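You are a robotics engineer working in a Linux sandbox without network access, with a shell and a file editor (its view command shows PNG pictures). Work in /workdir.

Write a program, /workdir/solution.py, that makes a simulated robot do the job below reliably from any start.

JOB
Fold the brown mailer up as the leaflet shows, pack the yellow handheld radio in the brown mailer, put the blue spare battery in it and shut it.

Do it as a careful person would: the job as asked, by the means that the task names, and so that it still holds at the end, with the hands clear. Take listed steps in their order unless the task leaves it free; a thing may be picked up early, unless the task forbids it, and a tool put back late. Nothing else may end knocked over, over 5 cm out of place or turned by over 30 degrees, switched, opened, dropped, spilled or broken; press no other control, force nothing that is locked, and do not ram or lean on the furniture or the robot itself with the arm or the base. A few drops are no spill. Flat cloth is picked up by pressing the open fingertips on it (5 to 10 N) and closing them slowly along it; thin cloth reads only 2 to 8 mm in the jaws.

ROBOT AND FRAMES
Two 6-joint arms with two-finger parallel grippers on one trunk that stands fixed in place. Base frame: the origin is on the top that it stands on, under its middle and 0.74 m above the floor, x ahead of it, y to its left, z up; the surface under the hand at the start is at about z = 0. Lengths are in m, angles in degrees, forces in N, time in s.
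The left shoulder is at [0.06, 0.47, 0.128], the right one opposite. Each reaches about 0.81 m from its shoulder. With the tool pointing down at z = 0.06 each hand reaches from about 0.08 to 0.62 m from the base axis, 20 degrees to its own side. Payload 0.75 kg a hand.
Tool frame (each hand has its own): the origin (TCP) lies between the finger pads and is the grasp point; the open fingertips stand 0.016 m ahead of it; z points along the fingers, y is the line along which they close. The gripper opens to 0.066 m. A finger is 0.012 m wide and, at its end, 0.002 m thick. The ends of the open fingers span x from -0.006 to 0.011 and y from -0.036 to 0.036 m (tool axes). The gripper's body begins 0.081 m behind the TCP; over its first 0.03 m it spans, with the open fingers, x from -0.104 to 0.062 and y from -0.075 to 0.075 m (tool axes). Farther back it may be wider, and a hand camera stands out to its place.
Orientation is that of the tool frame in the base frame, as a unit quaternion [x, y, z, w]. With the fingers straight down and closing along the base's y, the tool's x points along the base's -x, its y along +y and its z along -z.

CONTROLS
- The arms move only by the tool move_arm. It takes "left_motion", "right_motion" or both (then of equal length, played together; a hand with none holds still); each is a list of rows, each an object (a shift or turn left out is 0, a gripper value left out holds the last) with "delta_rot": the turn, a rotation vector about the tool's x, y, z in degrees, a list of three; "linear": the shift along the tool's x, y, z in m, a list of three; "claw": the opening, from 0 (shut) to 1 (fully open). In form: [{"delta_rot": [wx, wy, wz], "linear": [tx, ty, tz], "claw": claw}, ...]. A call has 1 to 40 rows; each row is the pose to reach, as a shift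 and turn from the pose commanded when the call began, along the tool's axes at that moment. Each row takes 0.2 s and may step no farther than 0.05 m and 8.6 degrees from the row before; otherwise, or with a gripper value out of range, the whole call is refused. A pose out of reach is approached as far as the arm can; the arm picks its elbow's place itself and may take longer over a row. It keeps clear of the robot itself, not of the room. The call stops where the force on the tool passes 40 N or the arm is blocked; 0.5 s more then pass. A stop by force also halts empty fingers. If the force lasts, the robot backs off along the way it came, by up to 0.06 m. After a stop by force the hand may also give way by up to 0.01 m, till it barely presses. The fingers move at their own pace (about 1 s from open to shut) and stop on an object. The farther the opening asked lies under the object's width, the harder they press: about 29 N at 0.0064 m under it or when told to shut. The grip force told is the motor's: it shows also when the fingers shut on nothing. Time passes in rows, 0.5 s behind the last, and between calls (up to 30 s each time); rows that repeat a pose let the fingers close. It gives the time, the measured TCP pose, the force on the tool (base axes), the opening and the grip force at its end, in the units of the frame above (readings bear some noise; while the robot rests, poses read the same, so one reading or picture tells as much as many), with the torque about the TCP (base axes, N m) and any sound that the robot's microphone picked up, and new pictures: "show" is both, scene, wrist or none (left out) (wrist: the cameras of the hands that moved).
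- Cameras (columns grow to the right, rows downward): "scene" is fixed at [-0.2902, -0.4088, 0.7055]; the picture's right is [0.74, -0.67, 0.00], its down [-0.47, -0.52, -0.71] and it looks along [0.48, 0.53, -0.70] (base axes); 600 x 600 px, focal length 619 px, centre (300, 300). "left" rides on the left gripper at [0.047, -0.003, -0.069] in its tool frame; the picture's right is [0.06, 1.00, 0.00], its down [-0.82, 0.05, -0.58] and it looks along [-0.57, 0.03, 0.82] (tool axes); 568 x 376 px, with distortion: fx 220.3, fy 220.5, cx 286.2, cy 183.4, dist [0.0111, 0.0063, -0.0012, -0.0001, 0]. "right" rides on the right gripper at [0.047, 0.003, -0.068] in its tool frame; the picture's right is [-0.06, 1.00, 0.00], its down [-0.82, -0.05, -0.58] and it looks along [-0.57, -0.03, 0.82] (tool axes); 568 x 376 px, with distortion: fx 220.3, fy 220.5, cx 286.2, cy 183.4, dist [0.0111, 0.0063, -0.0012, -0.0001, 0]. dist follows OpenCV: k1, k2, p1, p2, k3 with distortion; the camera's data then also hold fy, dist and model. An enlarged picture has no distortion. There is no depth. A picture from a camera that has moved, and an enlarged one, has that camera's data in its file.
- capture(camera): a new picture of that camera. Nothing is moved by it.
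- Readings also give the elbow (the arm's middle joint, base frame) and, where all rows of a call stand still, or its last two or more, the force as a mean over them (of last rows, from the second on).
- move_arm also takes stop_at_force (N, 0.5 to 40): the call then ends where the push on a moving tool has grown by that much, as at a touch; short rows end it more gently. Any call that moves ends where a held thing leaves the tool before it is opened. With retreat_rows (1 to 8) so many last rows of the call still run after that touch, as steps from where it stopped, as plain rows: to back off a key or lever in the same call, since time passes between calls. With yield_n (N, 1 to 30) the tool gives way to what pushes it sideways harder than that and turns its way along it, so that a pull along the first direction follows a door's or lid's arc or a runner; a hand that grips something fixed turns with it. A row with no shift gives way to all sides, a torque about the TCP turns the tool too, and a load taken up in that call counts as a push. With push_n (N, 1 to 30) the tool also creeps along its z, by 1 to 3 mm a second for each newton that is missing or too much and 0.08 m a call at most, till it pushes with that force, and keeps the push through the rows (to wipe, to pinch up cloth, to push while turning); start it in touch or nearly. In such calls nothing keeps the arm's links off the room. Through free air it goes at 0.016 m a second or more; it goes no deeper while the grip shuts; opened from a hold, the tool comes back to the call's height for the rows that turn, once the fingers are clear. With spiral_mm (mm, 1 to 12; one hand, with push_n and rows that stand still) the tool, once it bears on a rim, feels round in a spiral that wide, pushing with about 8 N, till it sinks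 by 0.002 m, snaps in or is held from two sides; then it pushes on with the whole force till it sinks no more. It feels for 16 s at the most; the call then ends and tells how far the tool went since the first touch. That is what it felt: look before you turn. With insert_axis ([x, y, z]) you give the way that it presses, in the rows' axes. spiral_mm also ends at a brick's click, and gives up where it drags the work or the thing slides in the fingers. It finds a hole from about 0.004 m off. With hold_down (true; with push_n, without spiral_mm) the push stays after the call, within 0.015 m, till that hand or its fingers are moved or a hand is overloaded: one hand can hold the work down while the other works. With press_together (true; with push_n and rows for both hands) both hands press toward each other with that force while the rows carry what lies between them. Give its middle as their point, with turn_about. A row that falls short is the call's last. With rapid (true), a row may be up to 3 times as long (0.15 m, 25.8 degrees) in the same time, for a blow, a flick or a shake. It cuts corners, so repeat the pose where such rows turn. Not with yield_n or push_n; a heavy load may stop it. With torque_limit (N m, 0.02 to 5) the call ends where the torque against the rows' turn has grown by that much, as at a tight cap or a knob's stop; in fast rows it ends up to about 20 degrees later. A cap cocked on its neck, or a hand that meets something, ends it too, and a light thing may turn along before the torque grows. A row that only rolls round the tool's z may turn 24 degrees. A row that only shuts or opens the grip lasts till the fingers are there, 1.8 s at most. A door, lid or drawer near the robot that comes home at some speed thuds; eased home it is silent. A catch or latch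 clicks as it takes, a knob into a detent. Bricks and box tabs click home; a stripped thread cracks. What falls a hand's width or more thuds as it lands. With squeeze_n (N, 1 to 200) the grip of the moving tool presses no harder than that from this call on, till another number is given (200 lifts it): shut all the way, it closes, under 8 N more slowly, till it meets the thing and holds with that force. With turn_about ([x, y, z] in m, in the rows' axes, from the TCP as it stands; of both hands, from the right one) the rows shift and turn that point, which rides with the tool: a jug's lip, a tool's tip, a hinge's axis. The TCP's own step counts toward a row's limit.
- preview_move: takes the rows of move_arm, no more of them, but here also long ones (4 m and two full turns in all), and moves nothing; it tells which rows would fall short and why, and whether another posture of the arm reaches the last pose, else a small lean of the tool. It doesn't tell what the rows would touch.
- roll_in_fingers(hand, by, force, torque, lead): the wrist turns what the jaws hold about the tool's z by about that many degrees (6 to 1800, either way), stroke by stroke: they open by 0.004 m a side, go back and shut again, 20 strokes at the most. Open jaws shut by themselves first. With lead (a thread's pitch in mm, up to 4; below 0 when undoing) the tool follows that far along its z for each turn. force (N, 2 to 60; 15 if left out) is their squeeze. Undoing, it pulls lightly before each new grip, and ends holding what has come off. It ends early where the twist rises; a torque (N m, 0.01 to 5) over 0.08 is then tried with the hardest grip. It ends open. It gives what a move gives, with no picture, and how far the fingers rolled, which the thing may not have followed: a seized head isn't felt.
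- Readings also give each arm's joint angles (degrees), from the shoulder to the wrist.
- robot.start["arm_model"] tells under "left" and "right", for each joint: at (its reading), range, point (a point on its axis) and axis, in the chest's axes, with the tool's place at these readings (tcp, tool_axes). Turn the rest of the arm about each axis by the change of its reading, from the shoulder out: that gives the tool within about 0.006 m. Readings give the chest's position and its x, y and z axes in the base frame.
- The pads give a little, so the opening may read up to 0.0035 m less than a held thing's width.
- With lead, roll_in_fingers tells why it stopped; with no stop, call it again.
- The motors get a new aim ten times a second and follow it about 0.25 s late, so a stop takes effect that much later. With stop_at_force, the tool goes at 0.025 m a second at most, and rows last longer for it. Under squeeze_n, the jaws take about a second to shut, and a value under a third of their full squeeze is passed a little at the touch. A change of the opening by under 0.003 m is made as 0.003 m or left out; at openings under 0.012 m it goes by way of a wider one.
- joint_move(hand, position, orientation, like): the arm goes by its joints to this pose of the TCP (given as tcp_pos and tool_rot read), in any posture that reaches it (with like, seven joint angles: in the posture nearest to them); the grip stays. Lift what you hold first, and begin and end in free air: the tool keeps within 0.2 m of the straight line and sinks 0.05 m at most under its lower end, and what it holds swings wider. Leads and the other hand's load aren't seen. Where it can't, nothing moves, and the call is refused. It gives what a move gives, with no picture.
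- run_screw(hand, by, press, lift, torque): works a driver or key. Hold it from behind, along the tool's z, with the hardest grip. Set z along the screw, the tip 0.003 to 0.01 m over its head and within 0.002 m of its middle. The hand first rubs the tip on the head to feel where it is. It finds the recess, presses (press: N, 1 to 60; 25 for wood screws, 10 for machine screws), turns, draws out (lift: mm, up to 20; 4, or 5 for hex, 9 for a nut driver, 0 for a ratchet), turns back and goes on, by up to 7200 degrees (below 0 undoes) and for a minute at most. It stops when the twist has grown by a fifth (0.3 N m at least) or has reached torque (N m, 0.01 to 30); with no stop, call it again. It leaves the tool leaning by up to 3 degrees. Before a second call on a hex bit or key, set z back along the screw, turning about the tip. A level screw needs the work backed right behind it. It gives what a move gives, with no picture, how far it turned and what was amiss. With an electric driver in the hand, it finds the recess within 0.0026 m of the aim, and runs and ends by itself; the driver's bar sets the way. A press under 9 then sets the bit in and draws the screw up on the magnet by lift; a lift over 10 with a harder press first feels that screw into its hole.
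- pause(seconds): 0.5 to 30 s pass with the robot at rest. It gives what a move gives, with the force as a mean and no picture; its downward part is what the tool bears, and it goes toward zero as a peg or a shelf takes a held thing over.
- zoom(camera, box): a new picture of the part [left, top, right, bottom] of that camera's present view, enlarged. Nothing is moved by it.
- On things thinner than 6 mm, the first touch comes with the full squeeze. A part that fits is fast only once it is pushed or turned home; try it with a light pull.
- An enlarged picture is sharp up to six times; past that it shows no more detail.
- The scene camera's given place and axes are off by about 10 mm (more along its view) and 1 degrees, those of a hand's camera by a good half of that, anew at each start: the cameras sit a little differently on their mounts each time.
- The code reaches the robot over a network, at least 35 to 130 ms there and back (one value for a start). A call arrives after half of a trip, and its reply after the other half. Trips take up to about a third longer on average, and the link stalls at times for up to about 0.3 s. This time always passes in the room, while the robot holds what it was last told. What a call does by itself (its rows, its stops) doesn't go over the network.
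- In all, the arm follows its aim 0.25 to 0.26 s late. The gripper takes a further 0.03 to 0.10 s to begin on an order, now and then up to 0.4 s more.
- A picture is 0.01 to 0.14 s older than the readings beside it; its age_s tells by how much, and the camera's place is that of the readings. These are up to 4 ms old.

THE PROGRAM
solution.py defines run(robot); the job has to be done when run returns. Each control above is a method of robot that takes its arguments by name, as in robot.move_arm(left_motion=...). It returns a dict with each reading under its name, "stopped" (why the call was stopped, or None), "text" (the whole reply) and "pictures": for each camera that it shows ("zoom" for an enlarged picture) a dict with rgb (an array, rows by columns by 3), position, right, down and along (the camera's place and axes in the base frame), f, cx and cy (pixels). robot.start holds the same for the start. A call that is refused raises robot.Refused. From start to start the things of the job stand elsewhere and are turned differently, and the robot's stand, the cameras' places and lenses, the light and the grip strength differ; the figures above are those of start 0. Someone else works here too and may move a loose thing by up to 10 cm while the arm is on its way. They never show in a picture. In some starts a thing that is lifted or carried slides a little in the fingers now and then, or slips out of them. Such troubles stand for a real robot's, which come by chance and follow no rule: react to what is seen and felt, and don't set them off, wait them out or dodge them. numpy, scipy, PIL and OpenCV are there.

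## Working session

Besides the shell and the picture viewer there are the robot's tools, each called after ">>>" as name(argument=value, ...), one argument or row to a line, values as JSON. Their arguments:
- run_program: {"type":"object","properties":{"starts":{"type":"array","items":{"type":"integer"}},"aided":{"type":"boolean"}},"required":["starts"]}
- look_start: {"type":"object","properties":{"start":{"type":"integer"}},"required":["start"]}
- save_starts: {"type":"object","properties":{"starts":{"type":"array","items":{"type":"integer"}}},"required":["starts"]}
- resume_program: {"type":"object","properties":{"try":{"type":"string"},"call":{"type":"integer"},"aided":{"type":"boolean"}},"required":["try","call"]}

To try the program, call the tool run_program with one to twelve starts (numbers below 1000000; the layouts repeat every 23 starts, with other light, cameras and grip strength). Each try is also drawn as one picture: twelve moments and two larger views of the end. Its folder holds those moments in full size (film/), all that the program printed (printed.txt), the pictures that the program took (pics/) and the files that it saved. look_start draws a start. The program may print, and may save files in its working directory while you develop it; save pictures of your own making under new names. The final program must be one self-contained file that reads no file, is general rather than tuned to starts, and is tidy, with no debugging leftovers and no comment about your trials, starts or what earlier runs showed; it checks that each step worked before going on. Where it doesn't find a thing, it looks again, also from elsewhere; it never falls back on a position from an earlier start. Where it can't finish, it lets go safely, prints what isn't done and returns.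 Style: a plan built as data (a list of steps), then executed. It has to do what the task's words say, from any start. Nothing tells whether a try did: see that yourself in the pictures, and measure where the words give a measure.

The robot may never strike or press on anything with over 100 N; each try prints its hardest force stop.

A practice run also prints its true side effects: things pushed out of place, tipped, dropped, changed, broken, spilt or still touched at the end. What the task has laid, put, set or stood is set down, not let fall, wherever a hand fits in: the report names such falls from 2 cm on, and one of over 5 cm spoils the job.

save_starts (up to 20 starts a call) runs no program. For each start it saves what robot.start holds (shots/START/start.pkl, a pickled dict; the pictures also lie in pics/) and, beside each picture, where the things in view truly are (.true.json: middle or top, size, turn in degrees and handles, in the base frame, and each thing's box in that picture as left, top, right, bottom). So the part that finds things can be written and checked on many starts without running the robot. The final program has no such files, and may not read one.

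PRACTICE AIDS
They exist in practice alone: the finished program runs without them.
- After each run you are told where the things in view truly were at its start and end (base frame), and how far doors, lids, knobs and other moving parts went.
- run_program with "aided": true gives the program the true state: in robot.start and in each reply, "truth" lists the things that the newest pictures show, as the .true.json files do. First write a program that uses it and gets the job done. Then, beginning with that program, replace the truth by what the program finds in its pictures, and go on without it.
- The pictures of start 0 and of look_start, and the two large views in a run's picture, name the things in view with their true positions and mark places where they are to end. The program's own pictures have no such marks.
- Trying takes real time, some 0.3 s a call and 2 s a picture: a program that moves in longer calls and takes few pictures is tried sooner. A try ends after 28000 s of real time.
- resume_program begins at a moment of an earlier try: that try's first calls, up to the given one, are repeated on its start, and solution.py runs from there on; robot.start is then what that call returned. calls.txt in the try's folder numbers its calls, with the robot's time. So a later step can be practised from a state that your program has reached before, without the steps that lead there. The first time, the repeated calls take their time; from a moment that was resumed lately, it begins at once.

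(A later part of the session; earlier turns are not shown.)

```bash
cd /workdir && wc -l src/*.py && cat src/10_core.py && cat dev/build.py
```

```text
  364 src/10_core.py
  129 src/20_mailer.py
  221 src/30_vision.py
   55 src/35_items.py
  213 src/40_cell.py
  422 src/50_fold.py
  127 src/60_shut.py
  121 src/70_pack.py
   67 src/80_plan.py
 1719 total
"""Fold a cardboard mailer, pack a radio and its spare battery in it, and shut it. Lengths are in mm, angles in degrees."""

import re
from collections import namedtuple

import cv2
import numpy as np
from scipy.ndimage import map_coordinates
from scipy.optimize import minimize
from scipy.spatial.transform import Rotation

HANDS = ("left", "right")
SIDE = {"left": 1, "right": -1}
OTHER = {"left": "right", "right": "left"}
OPENING = 66.0
TIP = 16.0
EX, EY, EZ = np.eye(3)


class Failed(Exception):
    """A step did not have its effect."""


# ---------------------------------------------------------------- geometry

def vec(*values):
    return np.array(values, float)


def unit(v):
    v = np.asarray(v, float)
    return v / np.linalg.norm(v)


def sin(degrees):
    return np.sin(np.radians(degrees))


def cos(degrees):
    return np.cos(np.radians(degrees))


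def spin(rotvec):
    """Rotation matrix of a rotation vector in degrees."""
    return cv2.Rodrigues(np.radians(np.asarray(rotvec, float)))[0]


def turn_of(matrix):
    """Rotation vector of a rotation matrix, in degrees."""
    return Rotation.from_matrix(matrix).as_rotvec(degrees=True)


def heading(azimuth):
    return vec(cos(azimuth), sin(azimuth), 0)


def axes(along, closing):
    """Tool axes with the fingers along one direction and closing along the other."""
    z = unit(along)
    y = unit(closing - z * (z @ closing))
    return np.c_[np.cross(y, z), y, z]


# ---------------------------------------------------------------- arms

class Arm:
    """Kinematics of one arm, its calibration and a model of its soft joints."""

    JOINTS = [0, 1, 3, 4, 5, 6]
    FRICTION = vec(0.26, 0.17, 0.24, 0.14, 0.2, 0.27)    # degrees of dead band, each way
    BINDING = vec(0.0, 0.075, 0.075, 0.0, 0.0, 0.0)      # more of it per N m that the joint bears
    SOFTNESS = vec(0.85, 0.275, 0.27, 1.0, 0.34, 5.6)    # degrees per N m
    SAG = vec(0.0, 0.145, 0.16, 1.0, 0.3, 1.0)           # degrees per N m of own weight
    MASSES = (0.8, 0.32, 0.41, 0.12, 0.7)

    def __init__(self, name, start):
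        model = start["arm_model"][name]
        chest = np.array(start["chest position"])
        pick = lambda key: np.array(model[key], float)[self.JOINTS]
        self.name = name
        self.home, self.limits = pick("at"), pick("range")
        self.points = 1e3 * (pick("point") + chest)
        self.hinges = np.array([unit(a) for a in pick("axis")])
        self.tcp = 1e3 * (np.array(model["tcp"]) + chest)
        self.frame = Rotation.from_matrix(np.array(model["tool_axes"]).T).as_matrix()
        self.zero = np.zeros(6)         # true joint angles minus read ones
        self.mount = np.zeros(6)        # shift and turn of the camera on its mount
        self.lean = np.zeros(6)         # side of the dead band that each joint was last sent to
        self.slack = self.FRICTION      # half the width of that band
        self.trim = np.zeros(6)         # correction learnt while settling
        self.adrift = False             # whether the robot's command may differ from the aim
        self.held = None                # what the hand holds or bears on
        self.least = -1.0               # the opening under which it has lost that
        self.q = self.home.copy()
        self.read(start)
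        self.aim = self.q - self.sag(self.q)
        self.goal = Way(*self.pose(), claw=self.width / OPENING)
        self.goal_q = self.q.copy()

    def chain(self, q):
        """TCP, tool axes, joint points and joint axes at these joint angles."""
        turn, shift, points, hinges = np.eye(3), np.zeros(3), [], []
        for point, hinge, angle in zip(self.points, self.hinges, q - self.home):
            points.append(turn @ point + shift)
            hinges.append(turn @ hinge)
            step = spin(hinge * angle)
            shift = shift + turn @ (point - step @ point)
            turn = turn @ step
        return turn @ self.tcp + shift, turn @ self.frame, np.array(points), np.array(hinges)

    def solve(self, p, R, q):
        """Joint angles for a pose, searched from q, and how far they miss it."""
        q = q.copy()
        for _ in range(40):
            p0, R0, points, hinges = self.chain(q)
            error = np.r_[p - p0, 3 * turn_of(R @ R0.T)]
            if np.abs(error).max() < 0.01:
                break
            J = np.vstack([np.radians(np.cross(hinges, p0 - points)).T, 3 * hinges.T])
            step = np.linalg.solve(J.T @ J + 1e-3 * np.eye(6), J.T @ error)
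            q = np.clip(q + step * min(1, 20 / np.abs(step).max()), *self.limits.T)
        return q, np.linalg.norm(error)

    def weight(self, q):
        """The torques of the arm's own weight."""
        p, R, points, hinges = self.chain(q)
        centres = [0.3 * points[1] + 0.7 * points[2], *(points[2:5] + points[3:6]) / 2, p - R @ vec(10, 0, 115)]
        torque = np.zeros(6)
        for joint, (mass, centre) in enumerate(zip(self.MASSES, centres), 2):
            torque[:joint] -= 9.81e-3 * mass * np.cross(hinges[:joint], centre - points[:joint])[:, 2]
        return torque

    def sag(self, q):
        return self.SAG * self.weight(q)

    def effort(self, q, force, at):
        """The torques that press with this force at a point of the tool."""
        p, R, points, hinges = self.chain(q)
        return 1e-3 * (np.cross(hinges, p + R @ at - points) @ force)

    def read(self, reply):
        get = lambda key: np.array(reply[f"{self.name}_{key}"], float)
        p, R = 1e3 * get("tcp_pos"), Rotation.from_quat(get("tool_rot")).as_matrix()
        self.q = self.solve(p, R, get("joint angles")[self.JOINTS])[0]
        self.width = 1e3 * float(get("gripper_width"))

    def halt(self):
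        """Make the present pose the way point."""
        self.goal_q, self.trim = self.q.copy(), np.zeros(6)
        self.goal = Way(*self.pose(), claw=0.0 if self.held else min(1.0, self.width / OPENING))

    def hold(self, thing=None, least=-1.0):
        self.held, self.least = thing, least

    def pose(self):
        return self.chain(self.q + self.zero)[:2]

    def point(self, at):
        p, R = self.pose()
        return p + R @ at

    def miss(self):
        """How far the working point of the tool is from where the present way point wants it."""
        return self.point(self.goal.at) - self.goal.p - self.goal.R @ self.goal.at

    def anchor(self):
        """Let the present way point follow a new calibration."""
        self.goal.p, self.goal.R = self.chain(self.goal_q + self.zero)[:2]

    def posture(self, way, near=None):
        """Joint readings at a way point: with the elbow up and the wrist bent down, or near the given ones."""
        if near is None:
            wrist, side = way.p - 220 * way.R[:, 2] - self.points[0], SIDE[self.name]
            waist = -side * np.degrees(np.arctan2(wrist[1], wrist[0]))
            yaw = side * (np.degrees(np.arctan2(way.R[1, 1], way.R[0, 1])) - 90)
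            near = vec(waist, 10, 100, 0, 70, (waist + yaw + 180) % 360 - 180)
        q, miss = self.solve(way.p, way.R, near + self.zero)
        if miss > 2:
            raise Failed(f"the {self.name} hand cannot reach {way.p.round()}")
        return q - self.zero

    def aim_for(self, way, q):
        """Joint aims that bring the joints to q and the tool to press as the way point says."""
        self.lean = np.clip(self.lean + (q - self.goal_q) / 0.15, -1, 1)
        self.goal, self.goal_q = way, q
        weight, effort = self.weight(q), self.effort(q, way.force, way.at)
        self.slack = self.FRICTION + self.BINDING * np.abs(effort - weight)
        return q - self.SAG * weight + self.SOFTNESS * effort + self.slack * self.lean + self.trim


class Way:
    """A way point: true TCP, tool axes, opening, and the force to exert at a point of the tool."""

    def __init__(self, p, R, claw=None, force=(0, 0, 0), at=(0, 0, TIP)):
        self.p, self.R, self.claw = np.array(p, float), R, claw
        self.force, self.at = np.array(force, float), np.array(at, float)

    def but(self, shift=(0, 0, 0), claw=None, force=None):
        return Way(self.p + shift, self.R, self.claw if claw is None else claw,
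                   self.force if force is None else force, self.at)

    def back(self, distance):
        """The same, drawn back along the fingers and pressing on nothing."""
        return self.but(-distance * self.R[:, 2], force=(0, 0, 0))

    def towards(self, other, share):
        mix = lambda a, b: a + (b - a) * share
        R = self.R @ spin(share * turn_of(self.R.T @ other.R))
        at = mix(self.at, other.at)
        p = mix(self.p + self.R @ self.at, other.p + other.R @ other.at) - R @ at
        return Way(p, R, mix(self.claw, other.claw), mix(self.force, other.force), at)

    def rows_to(self, other, step):
        turn = np.linalg.norm(turn_of(self.R.T @ other.R))
        return max(np.linalg.norm(other.p - self.p) / step, turn / min(7, 0.6 * step),
                   abs(other.claw - self.claw) / 0.16, np.linalg.norm(other.force - self.force) / (1 + step), 1)


class Rig:
    """The robot, moved in true coordinates (mm)."""

    def __init__(self, robot):
        self.robot = robot
        self.arms = {hand: Arm(hand, robot.start) for hand in HANDS}
        self.clicks = 0

    def call(self, control, **arguments):
        try:
            reply = getattr(self.robot, control)(**arguments)
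        except self.robot.Refused as refusal:
            raise Failed(f"{control} was refused: {refusal}")
        self.clicks += sum(line.count("click") for line in reply["text"].splitlines() if line.startswith("heard"))
        if "left_tcp_pos" in reply:
            for arm in self.arms.values():
                arm.read(reply)
        return reply

    def command(self, hand, aim):
        """Go by the joints; this also tells exactly what the arm is commanded to."""
        arm = self.arms[hand]
        arm.aim, (p, R) = aim, arm.chain(aim)[:2]
        self.call("joint_move", hand=hand, position=(p / 1e3).tolist(), like=np.insert(aim, 2, 0).tolist(),
                  orientation=Rotation.from_matrix(R).as_quat().tolist())

    def halt(self):
        """Let both arms rest where they are, whatever they were last told."""
        for hand, arm in self.arms.items():
            arm.halt()
            self.resume(hand, arm.q - arm.sag(arm.q), arm.aim)

    def resume(self, hand, aim, known):
        """Take up an aim close by; where the joints find no way to it, the known command stays."""
        try:
            self.command(hand, aim)
        except Failed:
            self.arms[hand].aim, self.arms[hand].adrift = known, True

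    def jump(self, hand, way):
        arm = self.arms[hand]
        arm.trim = np.zeros(6)
        self.command(hand, arm.aim_for(way.but(claw=arm.goal.claw), arm.posture(way)))

    def move(self, paths, speed=100, rest=0, **options):
        """Follow lists of way points, one list for each hand that moves, side by side. Speed is in mm/s."""
        aims = {hand: [] for hand in paths}
        for hand in paths:
            self.arms[hand].anchor()
        for index in range(max(map(len, paths.values()))):
            legs = {}
            for hand, path in paths.items():
                begin, end = self.arms[hand].goal, path[min(index, len(path) - 1)]
                legs[hand] = begin, end.but(claw=begin.claw if end.claw is None else None)
            count = int(np.ceil(max(a.rows_to(b, 0.2 * speed) for a, b in legs.values()) - 1e-6))
            for hand, (begin, end) in legs.items():
                arm = self.arms[hand]
                for row in range(1, count + 1):
                    way = begin.towards(end, row / count)
                    aims[hand].append((arm.aim_for(way, arm.posture(way, arm.goal_q)), way.claw))
        self.play({hand: rows + rows[-1:] * rest for hand, rows in aims.items()}, **options)

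    def swing(self, paths, rest=0):
        """Go briskly through way points in free air, joint by joint."""
        aims = {}
        for hand, path in paths.items():
            arm, aims[hand] = self.arms[hand], []
            arm.trim = np.zeros(6)
            for way in path:
                way = way.but(claw=arm.goal.claw if way.claw is None else None)
                begin, end = arm.goal_q, arm.posture(way)
                poses = [arm.chain(q)[:2] for q in np.linspace(begin, end, 9)]
                count = max(np.abs(end - begin).max() / 14, *(
                    8 * max(np.linalg.norm(p1 - p0) / 55, np.linalg.norm(turn_of(R0.T @ R1)) / 16)
                    for (p0, R0), (p1, R1) in zip(poses, poses[1:])))
                for q in np.linspace(begin, end, int(count) + 2)[1:]:
                    aims[hand].append((arm.aim_for(way, q), way.claw))
        count = max(map(len, aims.values())) + rest
        self.play({hand: rows + rows[-1:] * (count - len(rows)) for hand, rows in aims.items()}, rapid=True)
        for hand in paths:
            arm = self.arms[hand]
            if arm.adrift:
                arm.adrift = False
                self.resume(hand, arm.aim, arm.aim)

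    def paced(self, aims, scale):
        """The same rows, with more put in where a step would be too long."""
        last, rows = {hand: self.arms[hand].aim for hand in aims}, {hand: [] for hand in aims}
        for step in zip(*aims.values()):
            size = 0
            for hand, (aim, _) in zip(aims, step):
                (p0, R0), (p1, R1) = (self.arms[hand].chain(q)[:2] for q in (last[hand], aim))
                size = max(size, np.linalg.norm(p1 - p0) / 46, np.linalg.norm(turn_of(R0.T @ R1)) / 8)
            for hand, (aim, claw) in zip(aims, step):
                rows[hand] += [(q, claw) for q in np.linspace(last[hand], aim, int(size / scale) + 2)[1:]]
                last[hand] = aim
        return rows

    def play(self, aims, **options):
        """Send rows of joint aims. Card that only passes between the fingers may leave them; what is held may not."""
        aims = self.paced(aims, 3 if options.get("rapid") else 1)
        while any(aims.values()):
            motions = {}
            for hand, rows in aims.items():
                arm = self.arms[hand]
                p0, R0 = arm.chain(arm.aim)[:2]
                motions[hand + "_motion"] = motion = []
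                for arm.aim, claw in rows[:40]:
                    p, R = arm.chain(arm.aim)[:2]
                    motion.append({"linear": (R0.T @ (p - p0) / 1e3).tolist(),
                                   "delta_rot": turn_of(R0.T @ R).tolist(), "claw": float(np.clip(claw, 0, 1))})
            reply, done = self.call("move_arm", **motions, **options), 40
            stopped = reply["stopped"]
            for hand in aims if stopped else ():
                self.arms[hand].aim = self.arms[hand].q.copy()
            for hand, arm in self.arms.items():
                if arm.width < arm.least:
                    lost = arm.held
                    arm.hold()
                    raise Failed(f"the {lost} slipped out of the {hand} hand")
            if stopped and "left the tool" not in stopped:
                raise Failed(f"a move was stopped: {stopped}")
            if stopped:
                row = re.search(r"row (\d+)", stopped)
                done = int(row.group(1)) if row else 1
            for hand, rows in aims.items():
                self.arms[hand].adrift |= "push_n" in options or f"{hand} hand out of reach" in reply["text"]
                if stopped:
                    self.resume(hand, rows[:done][-1][0], self.arms[hand].aim)
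            aims = {hand: rows[done:] for hand, rows in aims.items()}

    def settle(self, hands, within=1.2, tries=2):
        """Trim the aims of hands in free air until they stand at their way points."""
        for _ in range(tries):
            aims = {}
            for hand in hands:
                arm = self.arms[hand]
                if np.linalg.norm(arm.miss()) < within:
                    continue
                error = arm.goal_q - arm.q
                lean = np.clip(arm.lean + error / 0.15, -1, 1)
                step = 0.8 * error + arm.slack * (lean - arm.lean)
                arm.lean, arm.trim = lean, arm.trim + 0.8 * error
                aims[hand] = [(arm.aim + step, arm.goal.claw)] * 2
            if aims:
                self.play(aims)
#!/usr/bin/env python3
"""build.py [final] [exp.py] [checkpoint.pkl] [stop=N]"""
import sys,glob,base64,zlib,pickle
src=''.join(open(f).read() for f in sorted(glob.glob('/workdir/src/[0-8]*.py')))
A=sys.argv[1:]
if 'final' not in A:
    src+=open('/workdir/dev/devtools.py').read()+'\nSTATE={}; TIMES={}\n'
    for a in A:
        if a.endswith('.pkl'):
            raw=open(a,'rb').read(); print('resume: try',a.split('/')[-2],'call',pickle.loads(raw)[0])
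            n=pickle.loads(raw)[0]; src+='\nTIMES[%r]=%s\n'%(a,[l.split()[1] for l in open(a.rsplit('/',1)[0]+'/calls.txt') if l.split()[0]==str(n)][0])
            src+='\nSTATE[%r]=%r\n'%(a,base64.b64encode(zlib.compress(raw)).decode())
        if a.startswith('stop='): src+='\nSTOP=%s\n'%a[5:]
        if a.endswith('.py'): src+=open(a).read()
compile(src,'solution.py','exec')
open('/workdir/solution.py','w').write(src)
```

```bash
cd /workdir && cat src/50_fold.py
```

```text
# ---------------------------------------------------------------- folding the box

class Hinge:
    """A crease along the table: a point of it, and the azimuth in which its panel lies when flat."""

    def __init__(self, u, v, azimuth):
        self.point, self.out = vec(u, v, CARD / 2), heading(azimuth)
        self.azimuth = azimuth

    def turned(self, angle, vector):
        return spin(angle * np.cross(self.out, EZ)) @ vector

    def at(self, angle, radius, off=0.0):
        """The point at this radius, and this far off the panel's middle on its outer side."""
        return self.point + self.turned(angle, radius * self.out - off * EZ)

    def push(self, angle, force):
        return self.turned(angle, force * EZ)


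class Folder(Cell):
    """The moves that make a box of the blank. Card springs back, so each crease is bent past square and held a while."""

    front_grip = (0, 0)

    def drag(self, goal):
        """Slide the flat blank to a place with a fingertip of each hand on it."""
        mailer, rig = self.mailer, self.rig
        spots = {"left": vec(165, 100, CARD + 0.5), "right": vec(85, -100, CARD + 0.5)}

        def finger(hand):
            return self.tip(spots[hand], 180 - mailer.place[2], 0, 10 - SIDE[hand] * 12, -SIDE[hand], force=-7 * EZ)

        self.approach({hand: finger(hand) for hand in HANDS})
        rig.move({hand: [finger(hand).back(0), finger(hand).but(force=-5 * EZ)] for hand in HANDS}, speed=50, rest=1)
        for hand, arm in self.arms.items():
            spots[hand][2] += arm.miss()[2]
        begin, paths = mailer.place.copy(), {hand: [finger(hand)] for hand in HANDS}
        for share in np.linspace(0, 1, 5)[1:]:
            mailer.place[:] = begin + share * (goal - begin)
            for hand, path in paths.items():
                way = finger(hand)
                step = way.p - path[-1].p
                path.append(way.but(force=way.force + 3 * step / (np.linalg.norm(step) + 2)))
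        rig.move(paths, speed=70, rest=1)
        self.leave(HANDS)
        self.retire(*HANDS)

    def crack(self, hand, hinge, radius, preload, begin, end, camera=-1):
        """Lift a panel that lies nearly flat by the grip of a finger pad on its edge, while the other hand holds the mailer.

        Returns the function that gives the finger's way point at a fold, and so far beyond the edge.
        """
        def edge(fold, beyond=0.0, force=(0, 0, 0)):
            return self.tip(hinge.at(fold, radius, 0.8) + (beyond + 1) * hinge.out, hinge.azimuth, 11, 0, camera, 1, 1, force)

        rig, other, out = self.rig, OTHER[hand], self.mailer.R @ hinge.out
        holder, begin = self.arms[other].goal, max(0, begin - 3)
        self.approach({hand: edge(begin, 7)})
        rig.settle([hand])
        down = (3 if begin * radius < 200 else 0) * EZ
        rig.move({hand: [edge(begin, 6, -down)] * 2 + [edge(begin, -1, -push * hinge.out - down) for push in (3, preload)],
                  other: [holder] * 3 + [holder.but(force=holder.force + out * preload / 4)]}, speed=35, rest=1)
        self.mailer.place[:2] += out[:2] * (out @ self.arms[hand].miss())
        rig.move({hand: [edge(fold, 0, hinge.turned(fold, 2 * EZ - preload * (1 - (fold / end) ** 2 / 3) * hinge.out))
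                         for fold in np.linspace(begin, end, 6)]}, speed=70)
        return edge

    # Front wall

    def pinch_front(self, hand, angle, force=(0, 0, -10)):
        """The fingers on both faces of the front wall, the wrist slanting to the hand's own side."""
        side, (v, slant) = SIDE[hand], self.front_grip
        spot = Hinge(-HALF_U, side * v, 180).at(angle, 24 + slant / 3)
        return self.tip(spot, 180, 90 - angle, -side * slant, -side, 0, 0, force)

    def lean_front(self, hand, angles, weight=10, **options):
        self.mailer["front"] = angles[-1]
        self.rig.move({hand: [self.pinch_front(hand, angle, -weight * EZ) for angle in angles]}, **options)

    def hold_front(self, hand, v=50, slant=20):
        """Pinch the front wall from above and hold it upright."""
        if self.arms[hand].held == "front":
            return
        if self.arms[OTHER[hand]].held == "front":
            self.retire(*HANDS)
        self.front_grip = v, slant
        self.take(hand, "front", lambda: self.pinch_front(hand, self.mailer["front"]))
        self.lean_front(hand, [90 if self.fast else 86], rest=1)

    def bring(self, hand, place, *grip):
        """Slide the mailer to a place by its front wall."""
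        self.hold_front(hand, *grip)
        self.slide(hand, place)

    def scoop_front(self):
        """Lift the front wall by its edge on the pad of the left hand's outer finger, and shut the fingers on it."""
        mailer, rig, hinge = self.mailer, self.rig, Hinge(-HALF_U, 25, 180)

        def pad(angle, depth, push=0.0, claw=1.0):
            spot = hinge.at(angle, WALL, 1.5) - depth * (sin(31) * hinge.out + cos(31) * EZ)
            return self.tip(spot, 180, 31, 0, -1, claw, 1, hinge.turned(angle, push * (EZ / 2 - hinge.out)))

        self.bear_down("right", self.tip((36, -5, CARD + 0.5), -35, 30, force=-14 * EZ))
        holder, flat = self.arms["right"].goal, mailer["front"] < 6
        if flat:
            edge = self.crack("left", hinge, WALL, 13, mailer["front"], 38)
            rig.move({"left": [edge(38), edge(30, 22)], "right": [holder]})
            mailer["front"] = 8
        begin, out = mailer["front"], mailer.R @ hinge.out
        depth = min(15, (WALL * sin(begin) - 2.5) / cos(31))
        first = pad(begin, depth)
        if not flat:
            self.approach({"left": first.but(16 * out)})
        path = [first.but(20 * out + 12 * EZ), first.but(13 * out), first, pad(begin, depth, 5)]
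        path += [pad(angle, depth + more, push, claw) for angle, more, push, claw in (
            (20, 0, 5, 1), (35, 0, 4, 1), (50, 2, 3, 0.85), (62, 7, 2, 0.65)) if angle > begin]
        path += [self.tip(hinge.at(angle, radius, 2.5), 180, tilt, 0, -1, claw, 1, hinge.push(angle, 1.5))
                 for angle, radius, tilt, claw in ((72, 36, 22, 0.45), (80, 24, 10, 0.3))]
        rig.move({"left": path}, speed=70)
        self.front_grip = 25, 0
        self.lean_front("left", [80], 0, rest=2)
        self.pinched("left", "front")
        self.release("right")

    def raise_front(self):
        """Stand the front wall up and press it far over the floor, which splays its ears, so that it springs back to upright."""
        rig, mailer, hinge = self.rig, self.mailer, Hinge(-HALF_U, 25, 180)

        def pusher(angle, radius, tilt, push=0.0, weight=0.0, claw=0.6):
            return self.tip(hinge.at(angle, radius, 2.5), 180, tilt, 0, -1, claw, 1, hinge.push(angle, push) - weight * EZ)

        if mailer["front"] < 55:
            self.scoop_front()
        self.hold_front("left", 25, 0)
        self.bear_down("right", self.tip((130, -55, CARD + 0.5), -60, 15, force=-14 * EZ))
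        self.arms["left"].hold()
        rig.move({"left": [pusher(80, 24, 8, 1, claw=0.2), pusher(76, 56, 5, claw=0.5), pusher(100, 57, 0, 3),
                           pusher(120, 60, -10, 3), pusher(135, 62, -15, 4, 3), pusher(148, 62, -15, 6, 19)]}, speed=60, rest=1)
        rig.call("pause", seconds=5)
        mailer["front"], mailer["left front ear"], mailer["right front ear"] = 87, -15, -15
        clear = pusher(75, 56, 0)
        rig.move({"left": [pusher(135, 56, -15, 2), pusher(110, 56, -5), clear, clear.back(70)]})
        self.retire(*HANDS)

    # Back wall, which is steered by the lid

    def hold_floor(self):
        """Bear down on the floor with the left hand, close to the back wall."""
        arm = self.arms["left"]
        if arm.held == "front":
            self.lean_front("left", [84])
        if arm.held != "floor":
            self.release("left")
            self.bear_down("left", self.tip((38, 40, CARD + 0.5), 180, 14, claw=0.1, force=-16 * EZ))

    def lift_lid(self, place):
        """Crease the lid so that it stands off the table and can be pinched."""
        hinge, mailer = Hinge(HALF_U + WALL, -25, 0), self.mailer

        def finger(angle, radius, claw, force=0.0):
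            return self.tip(hinge.at(angle, radius, 1), 0, 11, -angle / 5, -1, claw, 1, hinge.turned(angle, (-force, 0, 1)))

        if not self.near(place, 8, 4):
            self.bring("left", place, 25, 0)
        self.hold_floor()
        self.rig.swing({"right": [finger(0, 160, 1).back(85)]}, rest=1)
        self.look()
        begin = max(0, mailer.rise)
        self.crack("right", hinge, 162.5, 9, begin, 16 + begin / 2)
        mailer["lid"] = 80
        self.rig.move({"right": [finger(angle, 161, claw, force) for angle, claw, force in (
            (30, 1, 7), (45, 1, 6), (60, 0.8, 5), (73, 0.6, 5), (86, 0.5, 5))]}, rest=2)
        mailer["lid"] = 36
        self.rig.move({"right": [finger(70, 168, 0.6), finger(50, 185, 0.8), finger(40, 200, 1)]}, speed=150, rest=1)

    def lid_lifted(self):
        self.look()
        return self.mailer.rise > 22

    def pinch_lid(self, back, rise, force=(0, 0, 0)):
        """The right hand's fingers on both faces of the lid, reaching in over its corner."""
        spot = Hinge(HALF_U, -42, 0).at(back, WALL) + 62 * vec(cos(rise), 0, sin(rise))
        return self.tip(spot, 0, min(48, 90 - rise), -40, -1, 0, 0, force)

    def hold_lid(self):
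        mailer, arm = self.mailer, self.arms["right"]
        if arm.held == "lid":
            return
        self.rig.swing({"right": [self.pinch_lid(mailer["back"], max(45, mailer.rise)).back(115).but(claw=1)]}, rest=1)
        self.look("tuck")
        way = self.pinch_lid(mailer["back"], mailer.rise)
        mailer["lid"] = max(mailer.rise, 50) - mailer["back"]
        self.rig.move({"right": [way.back(100).but(claw=1), way.but(claw=0.7), self.pinch_lid(mailer["back"], mailer.rise)]},
                      speed=100, rest=2)
        self.pinched("right", "lid")

    def steer_back(self, steps, **options):
        """Move the back wall by the pinched lid through steps of wall angle, lid's rise, push on the wall, and weight."""
        hinge, mailer = Hinge(HALF_U, 0, 0), self.mailer
        forces = [hinge.push(back, push) - weight * hinge.turned(back, EX) for back, _, push, weight in steps]
        paths = {"right": [self.pinch_lid(back, rise, force) for (back, rise, _, _), force in zip(steps, forces)]}
        if self.arms["left"].held == "front":
            mailer["front"] = 87
            paths["left"] = [self.pinch_front("left", 87, (-force[0] / 2, 0, -10)) for force in forces]
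        mailer["back"], mailer["lid"] = steps[-1][0], steps[-1][1] - steps[-1][0]
        self.rig.move(paths, speed=70, **options)

    def raise_back(self, place):
        mailer = self.mailer
        if not self.near(place, 12, 5):
            self.bring("left", place, 25, 0)
        if mailer["back"] < 25:
            self.hold_floor()
            self.hold_lid()
            self.steer_back(((12, 52, 6, -2), (35, 56, 6, -2), (58, 60, 6, -1), (80, 62, 6, 0)), rest=1)
            self.steer_back(((62, 60, 2, 0), (48, 56, 0, 2)))
        self.hold_front("left")
        self.hold_lid()
        self.steer_back(((65, 60, 3, 2), (85, 60, 6, 2), (105, 58, 7, 2), (122, 52, 7, 2), (138, 44, 7, 2)), rest=1)
        self.rig.call("pause", seconds=5)
        self.steer_back(((120, 44, 4, 2), (100, 44, 2, 1), (76, 42, 0, 0)))
        self.release("right")
        mailer["back"], mailer["lid"] = 71, -47
        self.rig.swing({"right": [self.tip((130, -220, 170), 0, 10, -25)]}, rest=1)

    # Ears

    def fold_front_ear(self, hand, place):
        """Sweep the front ear on this hand's side in."""
        side, name, mailer = SIDE[hand], f"{hand} front ear", self.mailer
        hinge, yaw, lean = Hinge(-HALF_U, side * EAR_V, 180), 25 * (hand == "left"), 20

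        def finger(angle, force=0.0, spare=0):
            inward = hinge.push(mailer["front"], 1)
            way, normal = side * cos(angle) * EY + sin(angle) * inward, side * sin(angle) * EY - cos(angle) * inward
            off = np.interp(angle, (0, 90, 160), (12, 6, 8))
            spot = hinge.at(mailer["front"], 19) + 38 * way + (off + spare) * normal
            return self.tip(spot, side * (90 + yaw), lean * cos(yaw), -side * lean * sin(yaw), -side, force=-force * normal)

        self.bring(OTHER[hand], place)
        self.rig.swing({hand: [finger(0, spare=10).back(100)]}, rest=1)
        self.look(name)
        begin = min(0, mailer[name])
        self.rig.move({hand: [finger(begin, spare=10).back(55)]}, speed=200)
        mailer[name] = 150
        sweep = [finger(angle, 2) for angle in np.linspace(begin + 8, 156 if hand == "left" else 146, 9)]
        self.rig.move({hand: [finger(begin, spare=10)] + sweep}, speed=70, rest=1)
        self.rig.call("pause", seconds=3)
        mailer[name] = 90
        self.rig.move({hand: [finger(angle) for angle in (135, 110, 75)] + [finger(75).back(80)]}, speed=120)
        self.retire(hand)

    def pinch_ear(self, hand, back, angle, claw=0.0, force=(0, 0, 0), deep=False):
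        """The fingers on both faces of the back ear on this hand's side, slanting away from the lid's wing."""
        side = SIDE[hand]
        hinge = Hinge(HALF_U, side * EAR_V, 0)
        up, way = hinge.turned(back, EX), side * cos(angle) * EY + sin(angle) * hinge.push(back, 1)
        radius, out, slant = (24, 30, 12) if deep else (34, 34, np.interp(angle, (10, 90), (36, 0)))
        return self.grip(hinge.at(back, radius) + out * way, -cos(slant) * up - sin(slant) * way, way, claw, force)

    def fold_back_ear(self, hand, place):
        """Take the back ear between the fingers and turn it in."""
        mailer, rig, name = self.mailer, self.rig, f"{hand} back ear"
        self.bring(OTHER[hand], place)
        self.take(hand, name, lambda: self.pinch_ear(hand, mailer["back"], mailer[name]), 0.45)
        angles = np.linspace(max(0, mailer[name]), 90, 6)
        mailer[name] = 90
        rig.move({hand: [self.pinch_ear(hand, 74 + angle / 9, angle, 0.09) for angle in angles]})
        mailer[name] = 155
        rig.move({hand: [self.pinch_ear(hand, 85, angle) for angle in (90, 90, 110, 130, 145, 158)]}, rest=1)
        rig.call("pause", seconds=4)
        mailer[name] = 90
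        rig.move({hand: [self.pinch_ear(hand, back, angle) for back, angle in ((85, 135), (82, 112), (76, 90))]})
        self.release(hand)

    # Side walls, each of outer wall, spine and inner wall

    def note_side(self, hand, folds):
        for name, angle in zip(("outer", "spine", "inner"), folds):
            self.mailer[f"{hand} {name}"] = angle

    def side_spot(self, side, folds, radius, off):
        """A point by the inner side wall at these three folds, and the side's crease."""
        hinge, (outer, spine, inner) = Hinge(0, side * HALF_V, side * 90), np.cumsum(folds)
        along = WALL * hinge.turned(outer, hinge.out) + SPINE * hinge.turned(spine, hinge.out)
        return along + hinge.at(inner, radius, off), hinge

    def pinch_side(self, hand, height, claw=0.0, weight=0.0):
        side = SIDE[hand]
        return self.tip((0, side * (HALF_V - SPINE / 2), height), side * 90, 0, 0, -side, claw, 0, -weight * EZ)

    def hold_side(self, hand):
        """Pinch a finished side wall."""
        self.take(hand, f"{hand} outer", lambda: self.pinch_side(hand, 35), thickness=SPINE + CARD)
        self.rig.move({hand: [self.pinch_side(hand, 35, 0, 8)]}, rest=1)

    def lift_side(self, hand, place):
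        """Crease the inner wall so that it stays off the table, get under its edge, and lift the whole side by it."""
        side, other, mailer, rig = SIDE[hand], OTHER[hand], self.mailer, self.rig

        def finger(outer, inner, force=0.0, beyond=0.0):
            spot, hinge = self.side_spot(side, (outer, (inner - outer) / 2, (inner - outer) / 2), INNER + beyond, 1.5)
            way = self.tip(spot, side * 90, 20, 0, -side, 1, 1, hinge.turned((outer + inner) / 2, force * (EZ / 3 - hinge.out)))
            return way.back(-10).but(force=way.force)

        if self.fast:
            self.hold_side(other)
            self.slide(other, place)
            self.retire(hand)
            self.look()
        else:
            if not self.near(place, 8, 4):
                self.bring(hand, place)
            self.retire(*HANDS)
            self.look()
            self.bear_down(other, self.tip((0, -side * 42, CARD + 0.5), -side * 90, 5, 0, side, force=-13 * EZ))
        begin = max(0, sum(mailer[f"{hand} {name}"] for name in ("outer", "spine", "inner")))
        edge = self.crack(hand, Hinge(0, side * (HALF_V + WALL), side * 90), SPINE + INNER, 12, min(begin, 30), 50, -side)
        rig.move({hand: [edge(50), edge(42, 16), finger(0, 22, 0, 22), finger(0, 11, 0, 12), finger(0, 12, 3)]}, speed=80)
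        self.note_side(hand, (70, 22, 8))
        rig.move({hand: [finger(*step) for step in ((8, 32, 4), (22, 48, 4), (38, 65, 4), (54, 82, 3), (70, 100, 3))]},
                 speed=110, rest=1)
        self.note_side(hand, (33, 14, 0))
        rig.move({hand: [finger(55, 78, 0, 12), finger(45, 62, 0, 30), finger(40, 52, 0, 48)]}, speed=150, rest=1)
        if not self.fast:
            self.release(other)

    def roller(self, hand, folds, radius, tilt, gap, force, slant=0):
        """The inner finger pushing the inner side wall at these folds; the outer one, given a gap, backs the outer wall."""
        side, gape = SIDE[hand], max(0, 110 - tilt - sum(folds))
        spot, hinge = self.side_spot(side, folds, INNER - (INNER - radius) * cos(gape), 2.5 + (INNER - radius) * sin(gape))
        width = 0 if gap is None else (HALF_V + 1.5 + gap - side * spot[1]) / cos(tilt) - 1
        return self.tip(spot, side * 90, tilt, side * slant, -side, width / OPENING, -1, hinge.push(sum(folds), force))

    def steady(self, hand):
        """Hold the box by its finished side, or else by a back ear, with the back wall just short of upright.

        If the wall leans out, its ear stands in the spine's way; if it leans in, the inner side wall lands on it.
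        """
        if self.fast:
            self.hold_side(hand)
        else:
            self.take(hand, f"{hand} back ear", lambda: self.pinch_ear(hand, self.mailer["back"], 90, deep=True), 0.45)
            self.mailer["back"] = 87.5
            self.rig.move({hand: [self.pinch_ear(hand, 87.5, 90, force=-3 * EZ, deep=True)]}, speed=50, rest=1)

    def roll(self, hand, *steps, rest=1):
        self.note_side(hand, steps[-1][0])
        self.rig.move({hand: [self.roller(hand, *step) for step in steps]}, speed=70, rest=rest)

    def start_roll(self, hand):
        """Push the lifted side up and over by its inner wall, and crease the spine."""
        steps = (((30, 2, 10), 36, 22, None, 1.5), ((45, 4, 13), 34, 25, None, 1.5), ((62, 7, 18), 27, 28, None, 1.5),
                 ((78, 10, 23), 19, 30, None, 2), ((91, 12, 28), 13, 30, None, 2))
        first, out = self.roller(hand, *steps[0]).back(0), self.mailer.R @ (SIDE[hand] * EY)
        self.rig.move({hand: [first.but(35 * out + 30 * EZ), first.but(22 * out)]}, speed=150)
        self.roll(hand, *steps, ((91, 25, 34), 13, 30, 9, 7))
        self.look(also=())
        self.roll(hand, ((91, 45, 36), 13, 30, 6, 8), ((91, 65, 36), 13, 28, 4, 8))
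        self.roll(hand, ((91, 88, 34), 14, 24, 3, 9), rest=12)

    def restart_roll(self, hand):
        """Sweep a side that has sprung open upright again between the open fingers, and crease its spine more."""
        side = SIDE[hand]
        path = [self.tip((0, side * v, z), side * 90, tilt, 0, -side, claw, -1)
                for v, z, tilt, claw in ((150, 110, 34, 1), (145, 82, 36, 1), (85, 82, 36, 1), (70, 83, 34, 0.75))]
        self.rig.swing({hand: path[:1]})
        self.rig.move({hand: path[1:]}, speed=70)
        self.roll(hand, ((91, 40, 20), 12, 32, 0, 0))
        self.look(also=())
        self.roll(hand, ((91, 40, 20), 6, 32, 0, 0), ((91, 50, 40), 0, 32, 0, 6))
        self.roll(hand, ((91, 88, 20), 0, 28, 0, 20), rest=15)

    def roll_side(self, hand, place):
        """Roll the inner wall over the ears and stroke it down so that its tabs find their slots."""
        rig, mailer, other = self.rig, self.mailer, OTHER[hand]
        if not self.near(place, 12, 6):
            self.bring(other, place)
        self.steady(other)
        (self.restart_roll if mailer[f"{hand} outer"] > 42 else self.start_roll)(hand)
        self.roll(hand, ((91, 92, 44), 28, 20, 3, 5), ((90, 88, 52), 44, 14, 3, 4), ((90, 90, 61), 57, 6, 2, 2),
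                  ((90, 90, 70), 59, 0, 2, 2))
        rig.move({hand: [self.pinch_side(hand, 18)]}, speed=30, rest=5)
        if self.arms[hand].width > SPINE + CARD + 3:
            raise Failed(f"the {hand} inner wall is not down")
        self.note_side(hand, (90, 85, 95))
        clicks = rig.clicks
        for squeeze in (7, 7, 11):
            rig.move({hand: [self.pinch_side(hand, 18, 0.22)] * 2 + [self.pinch_side(hand, 18)] * 5
                      + [self.pinch_side(hand, z, 0, weight * squeeze) for z, weight in ((14, 1.1), (6, 2))]},
                     speed=30, rest=3, squeeze_n=squeeze)
            rig.move({hand: [self.pinch_side(hand, 6), self.pinch_side(hand, 6, 0.3)]}, squeeze_n=200)
            if rig.clicks > clicks:
                break
        rig.move({hand: [self.pinch_side(hand, z, 0.5) for z in (6, 95)]}, speed=150)
        self.retire(other, hand)

    def lock_side(self, hand):
        """Press on top of the doubled wall so that its two tabs go fully home."""
        side, rig = SIDE[hand], self.rig
        top = lambda z, weight=0: self.tip((0, side * (HALF_V - 5), z), 180, 0, 0, -side, 0.8, 0, -weight * EZ)
        rig.swing({hand: [top(110), top(78)]})
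        rig.settle([hand])
        rig.move({hand: [top(69), top(69, 22)]}, speed=40, rest=4)
        rig.move({hand: [top(69), top(95)]}, speed=150)
        self.retire(hand)

    def rolled(self, hand):
        return self.folded({f"{hand} outer": 80, f"{hand} spine": 0, f"{hand} inner": 0})

    def locked(self, hand):
        """Whether this side stands by itself; it then holds the walls and its ears square."""
        if not self.rolled(hand):
            return False
        for name in [f"{hand} {name}" for name in ("outer", "spine", "inner", "front ear", "back ear")] + ["front", "back"]:
            self.mailer["lid"] += (self.mailer[name] - 90) * (name == "back")
            self.mailer[name] = 90
            self.fast.add(name)
        return True
```

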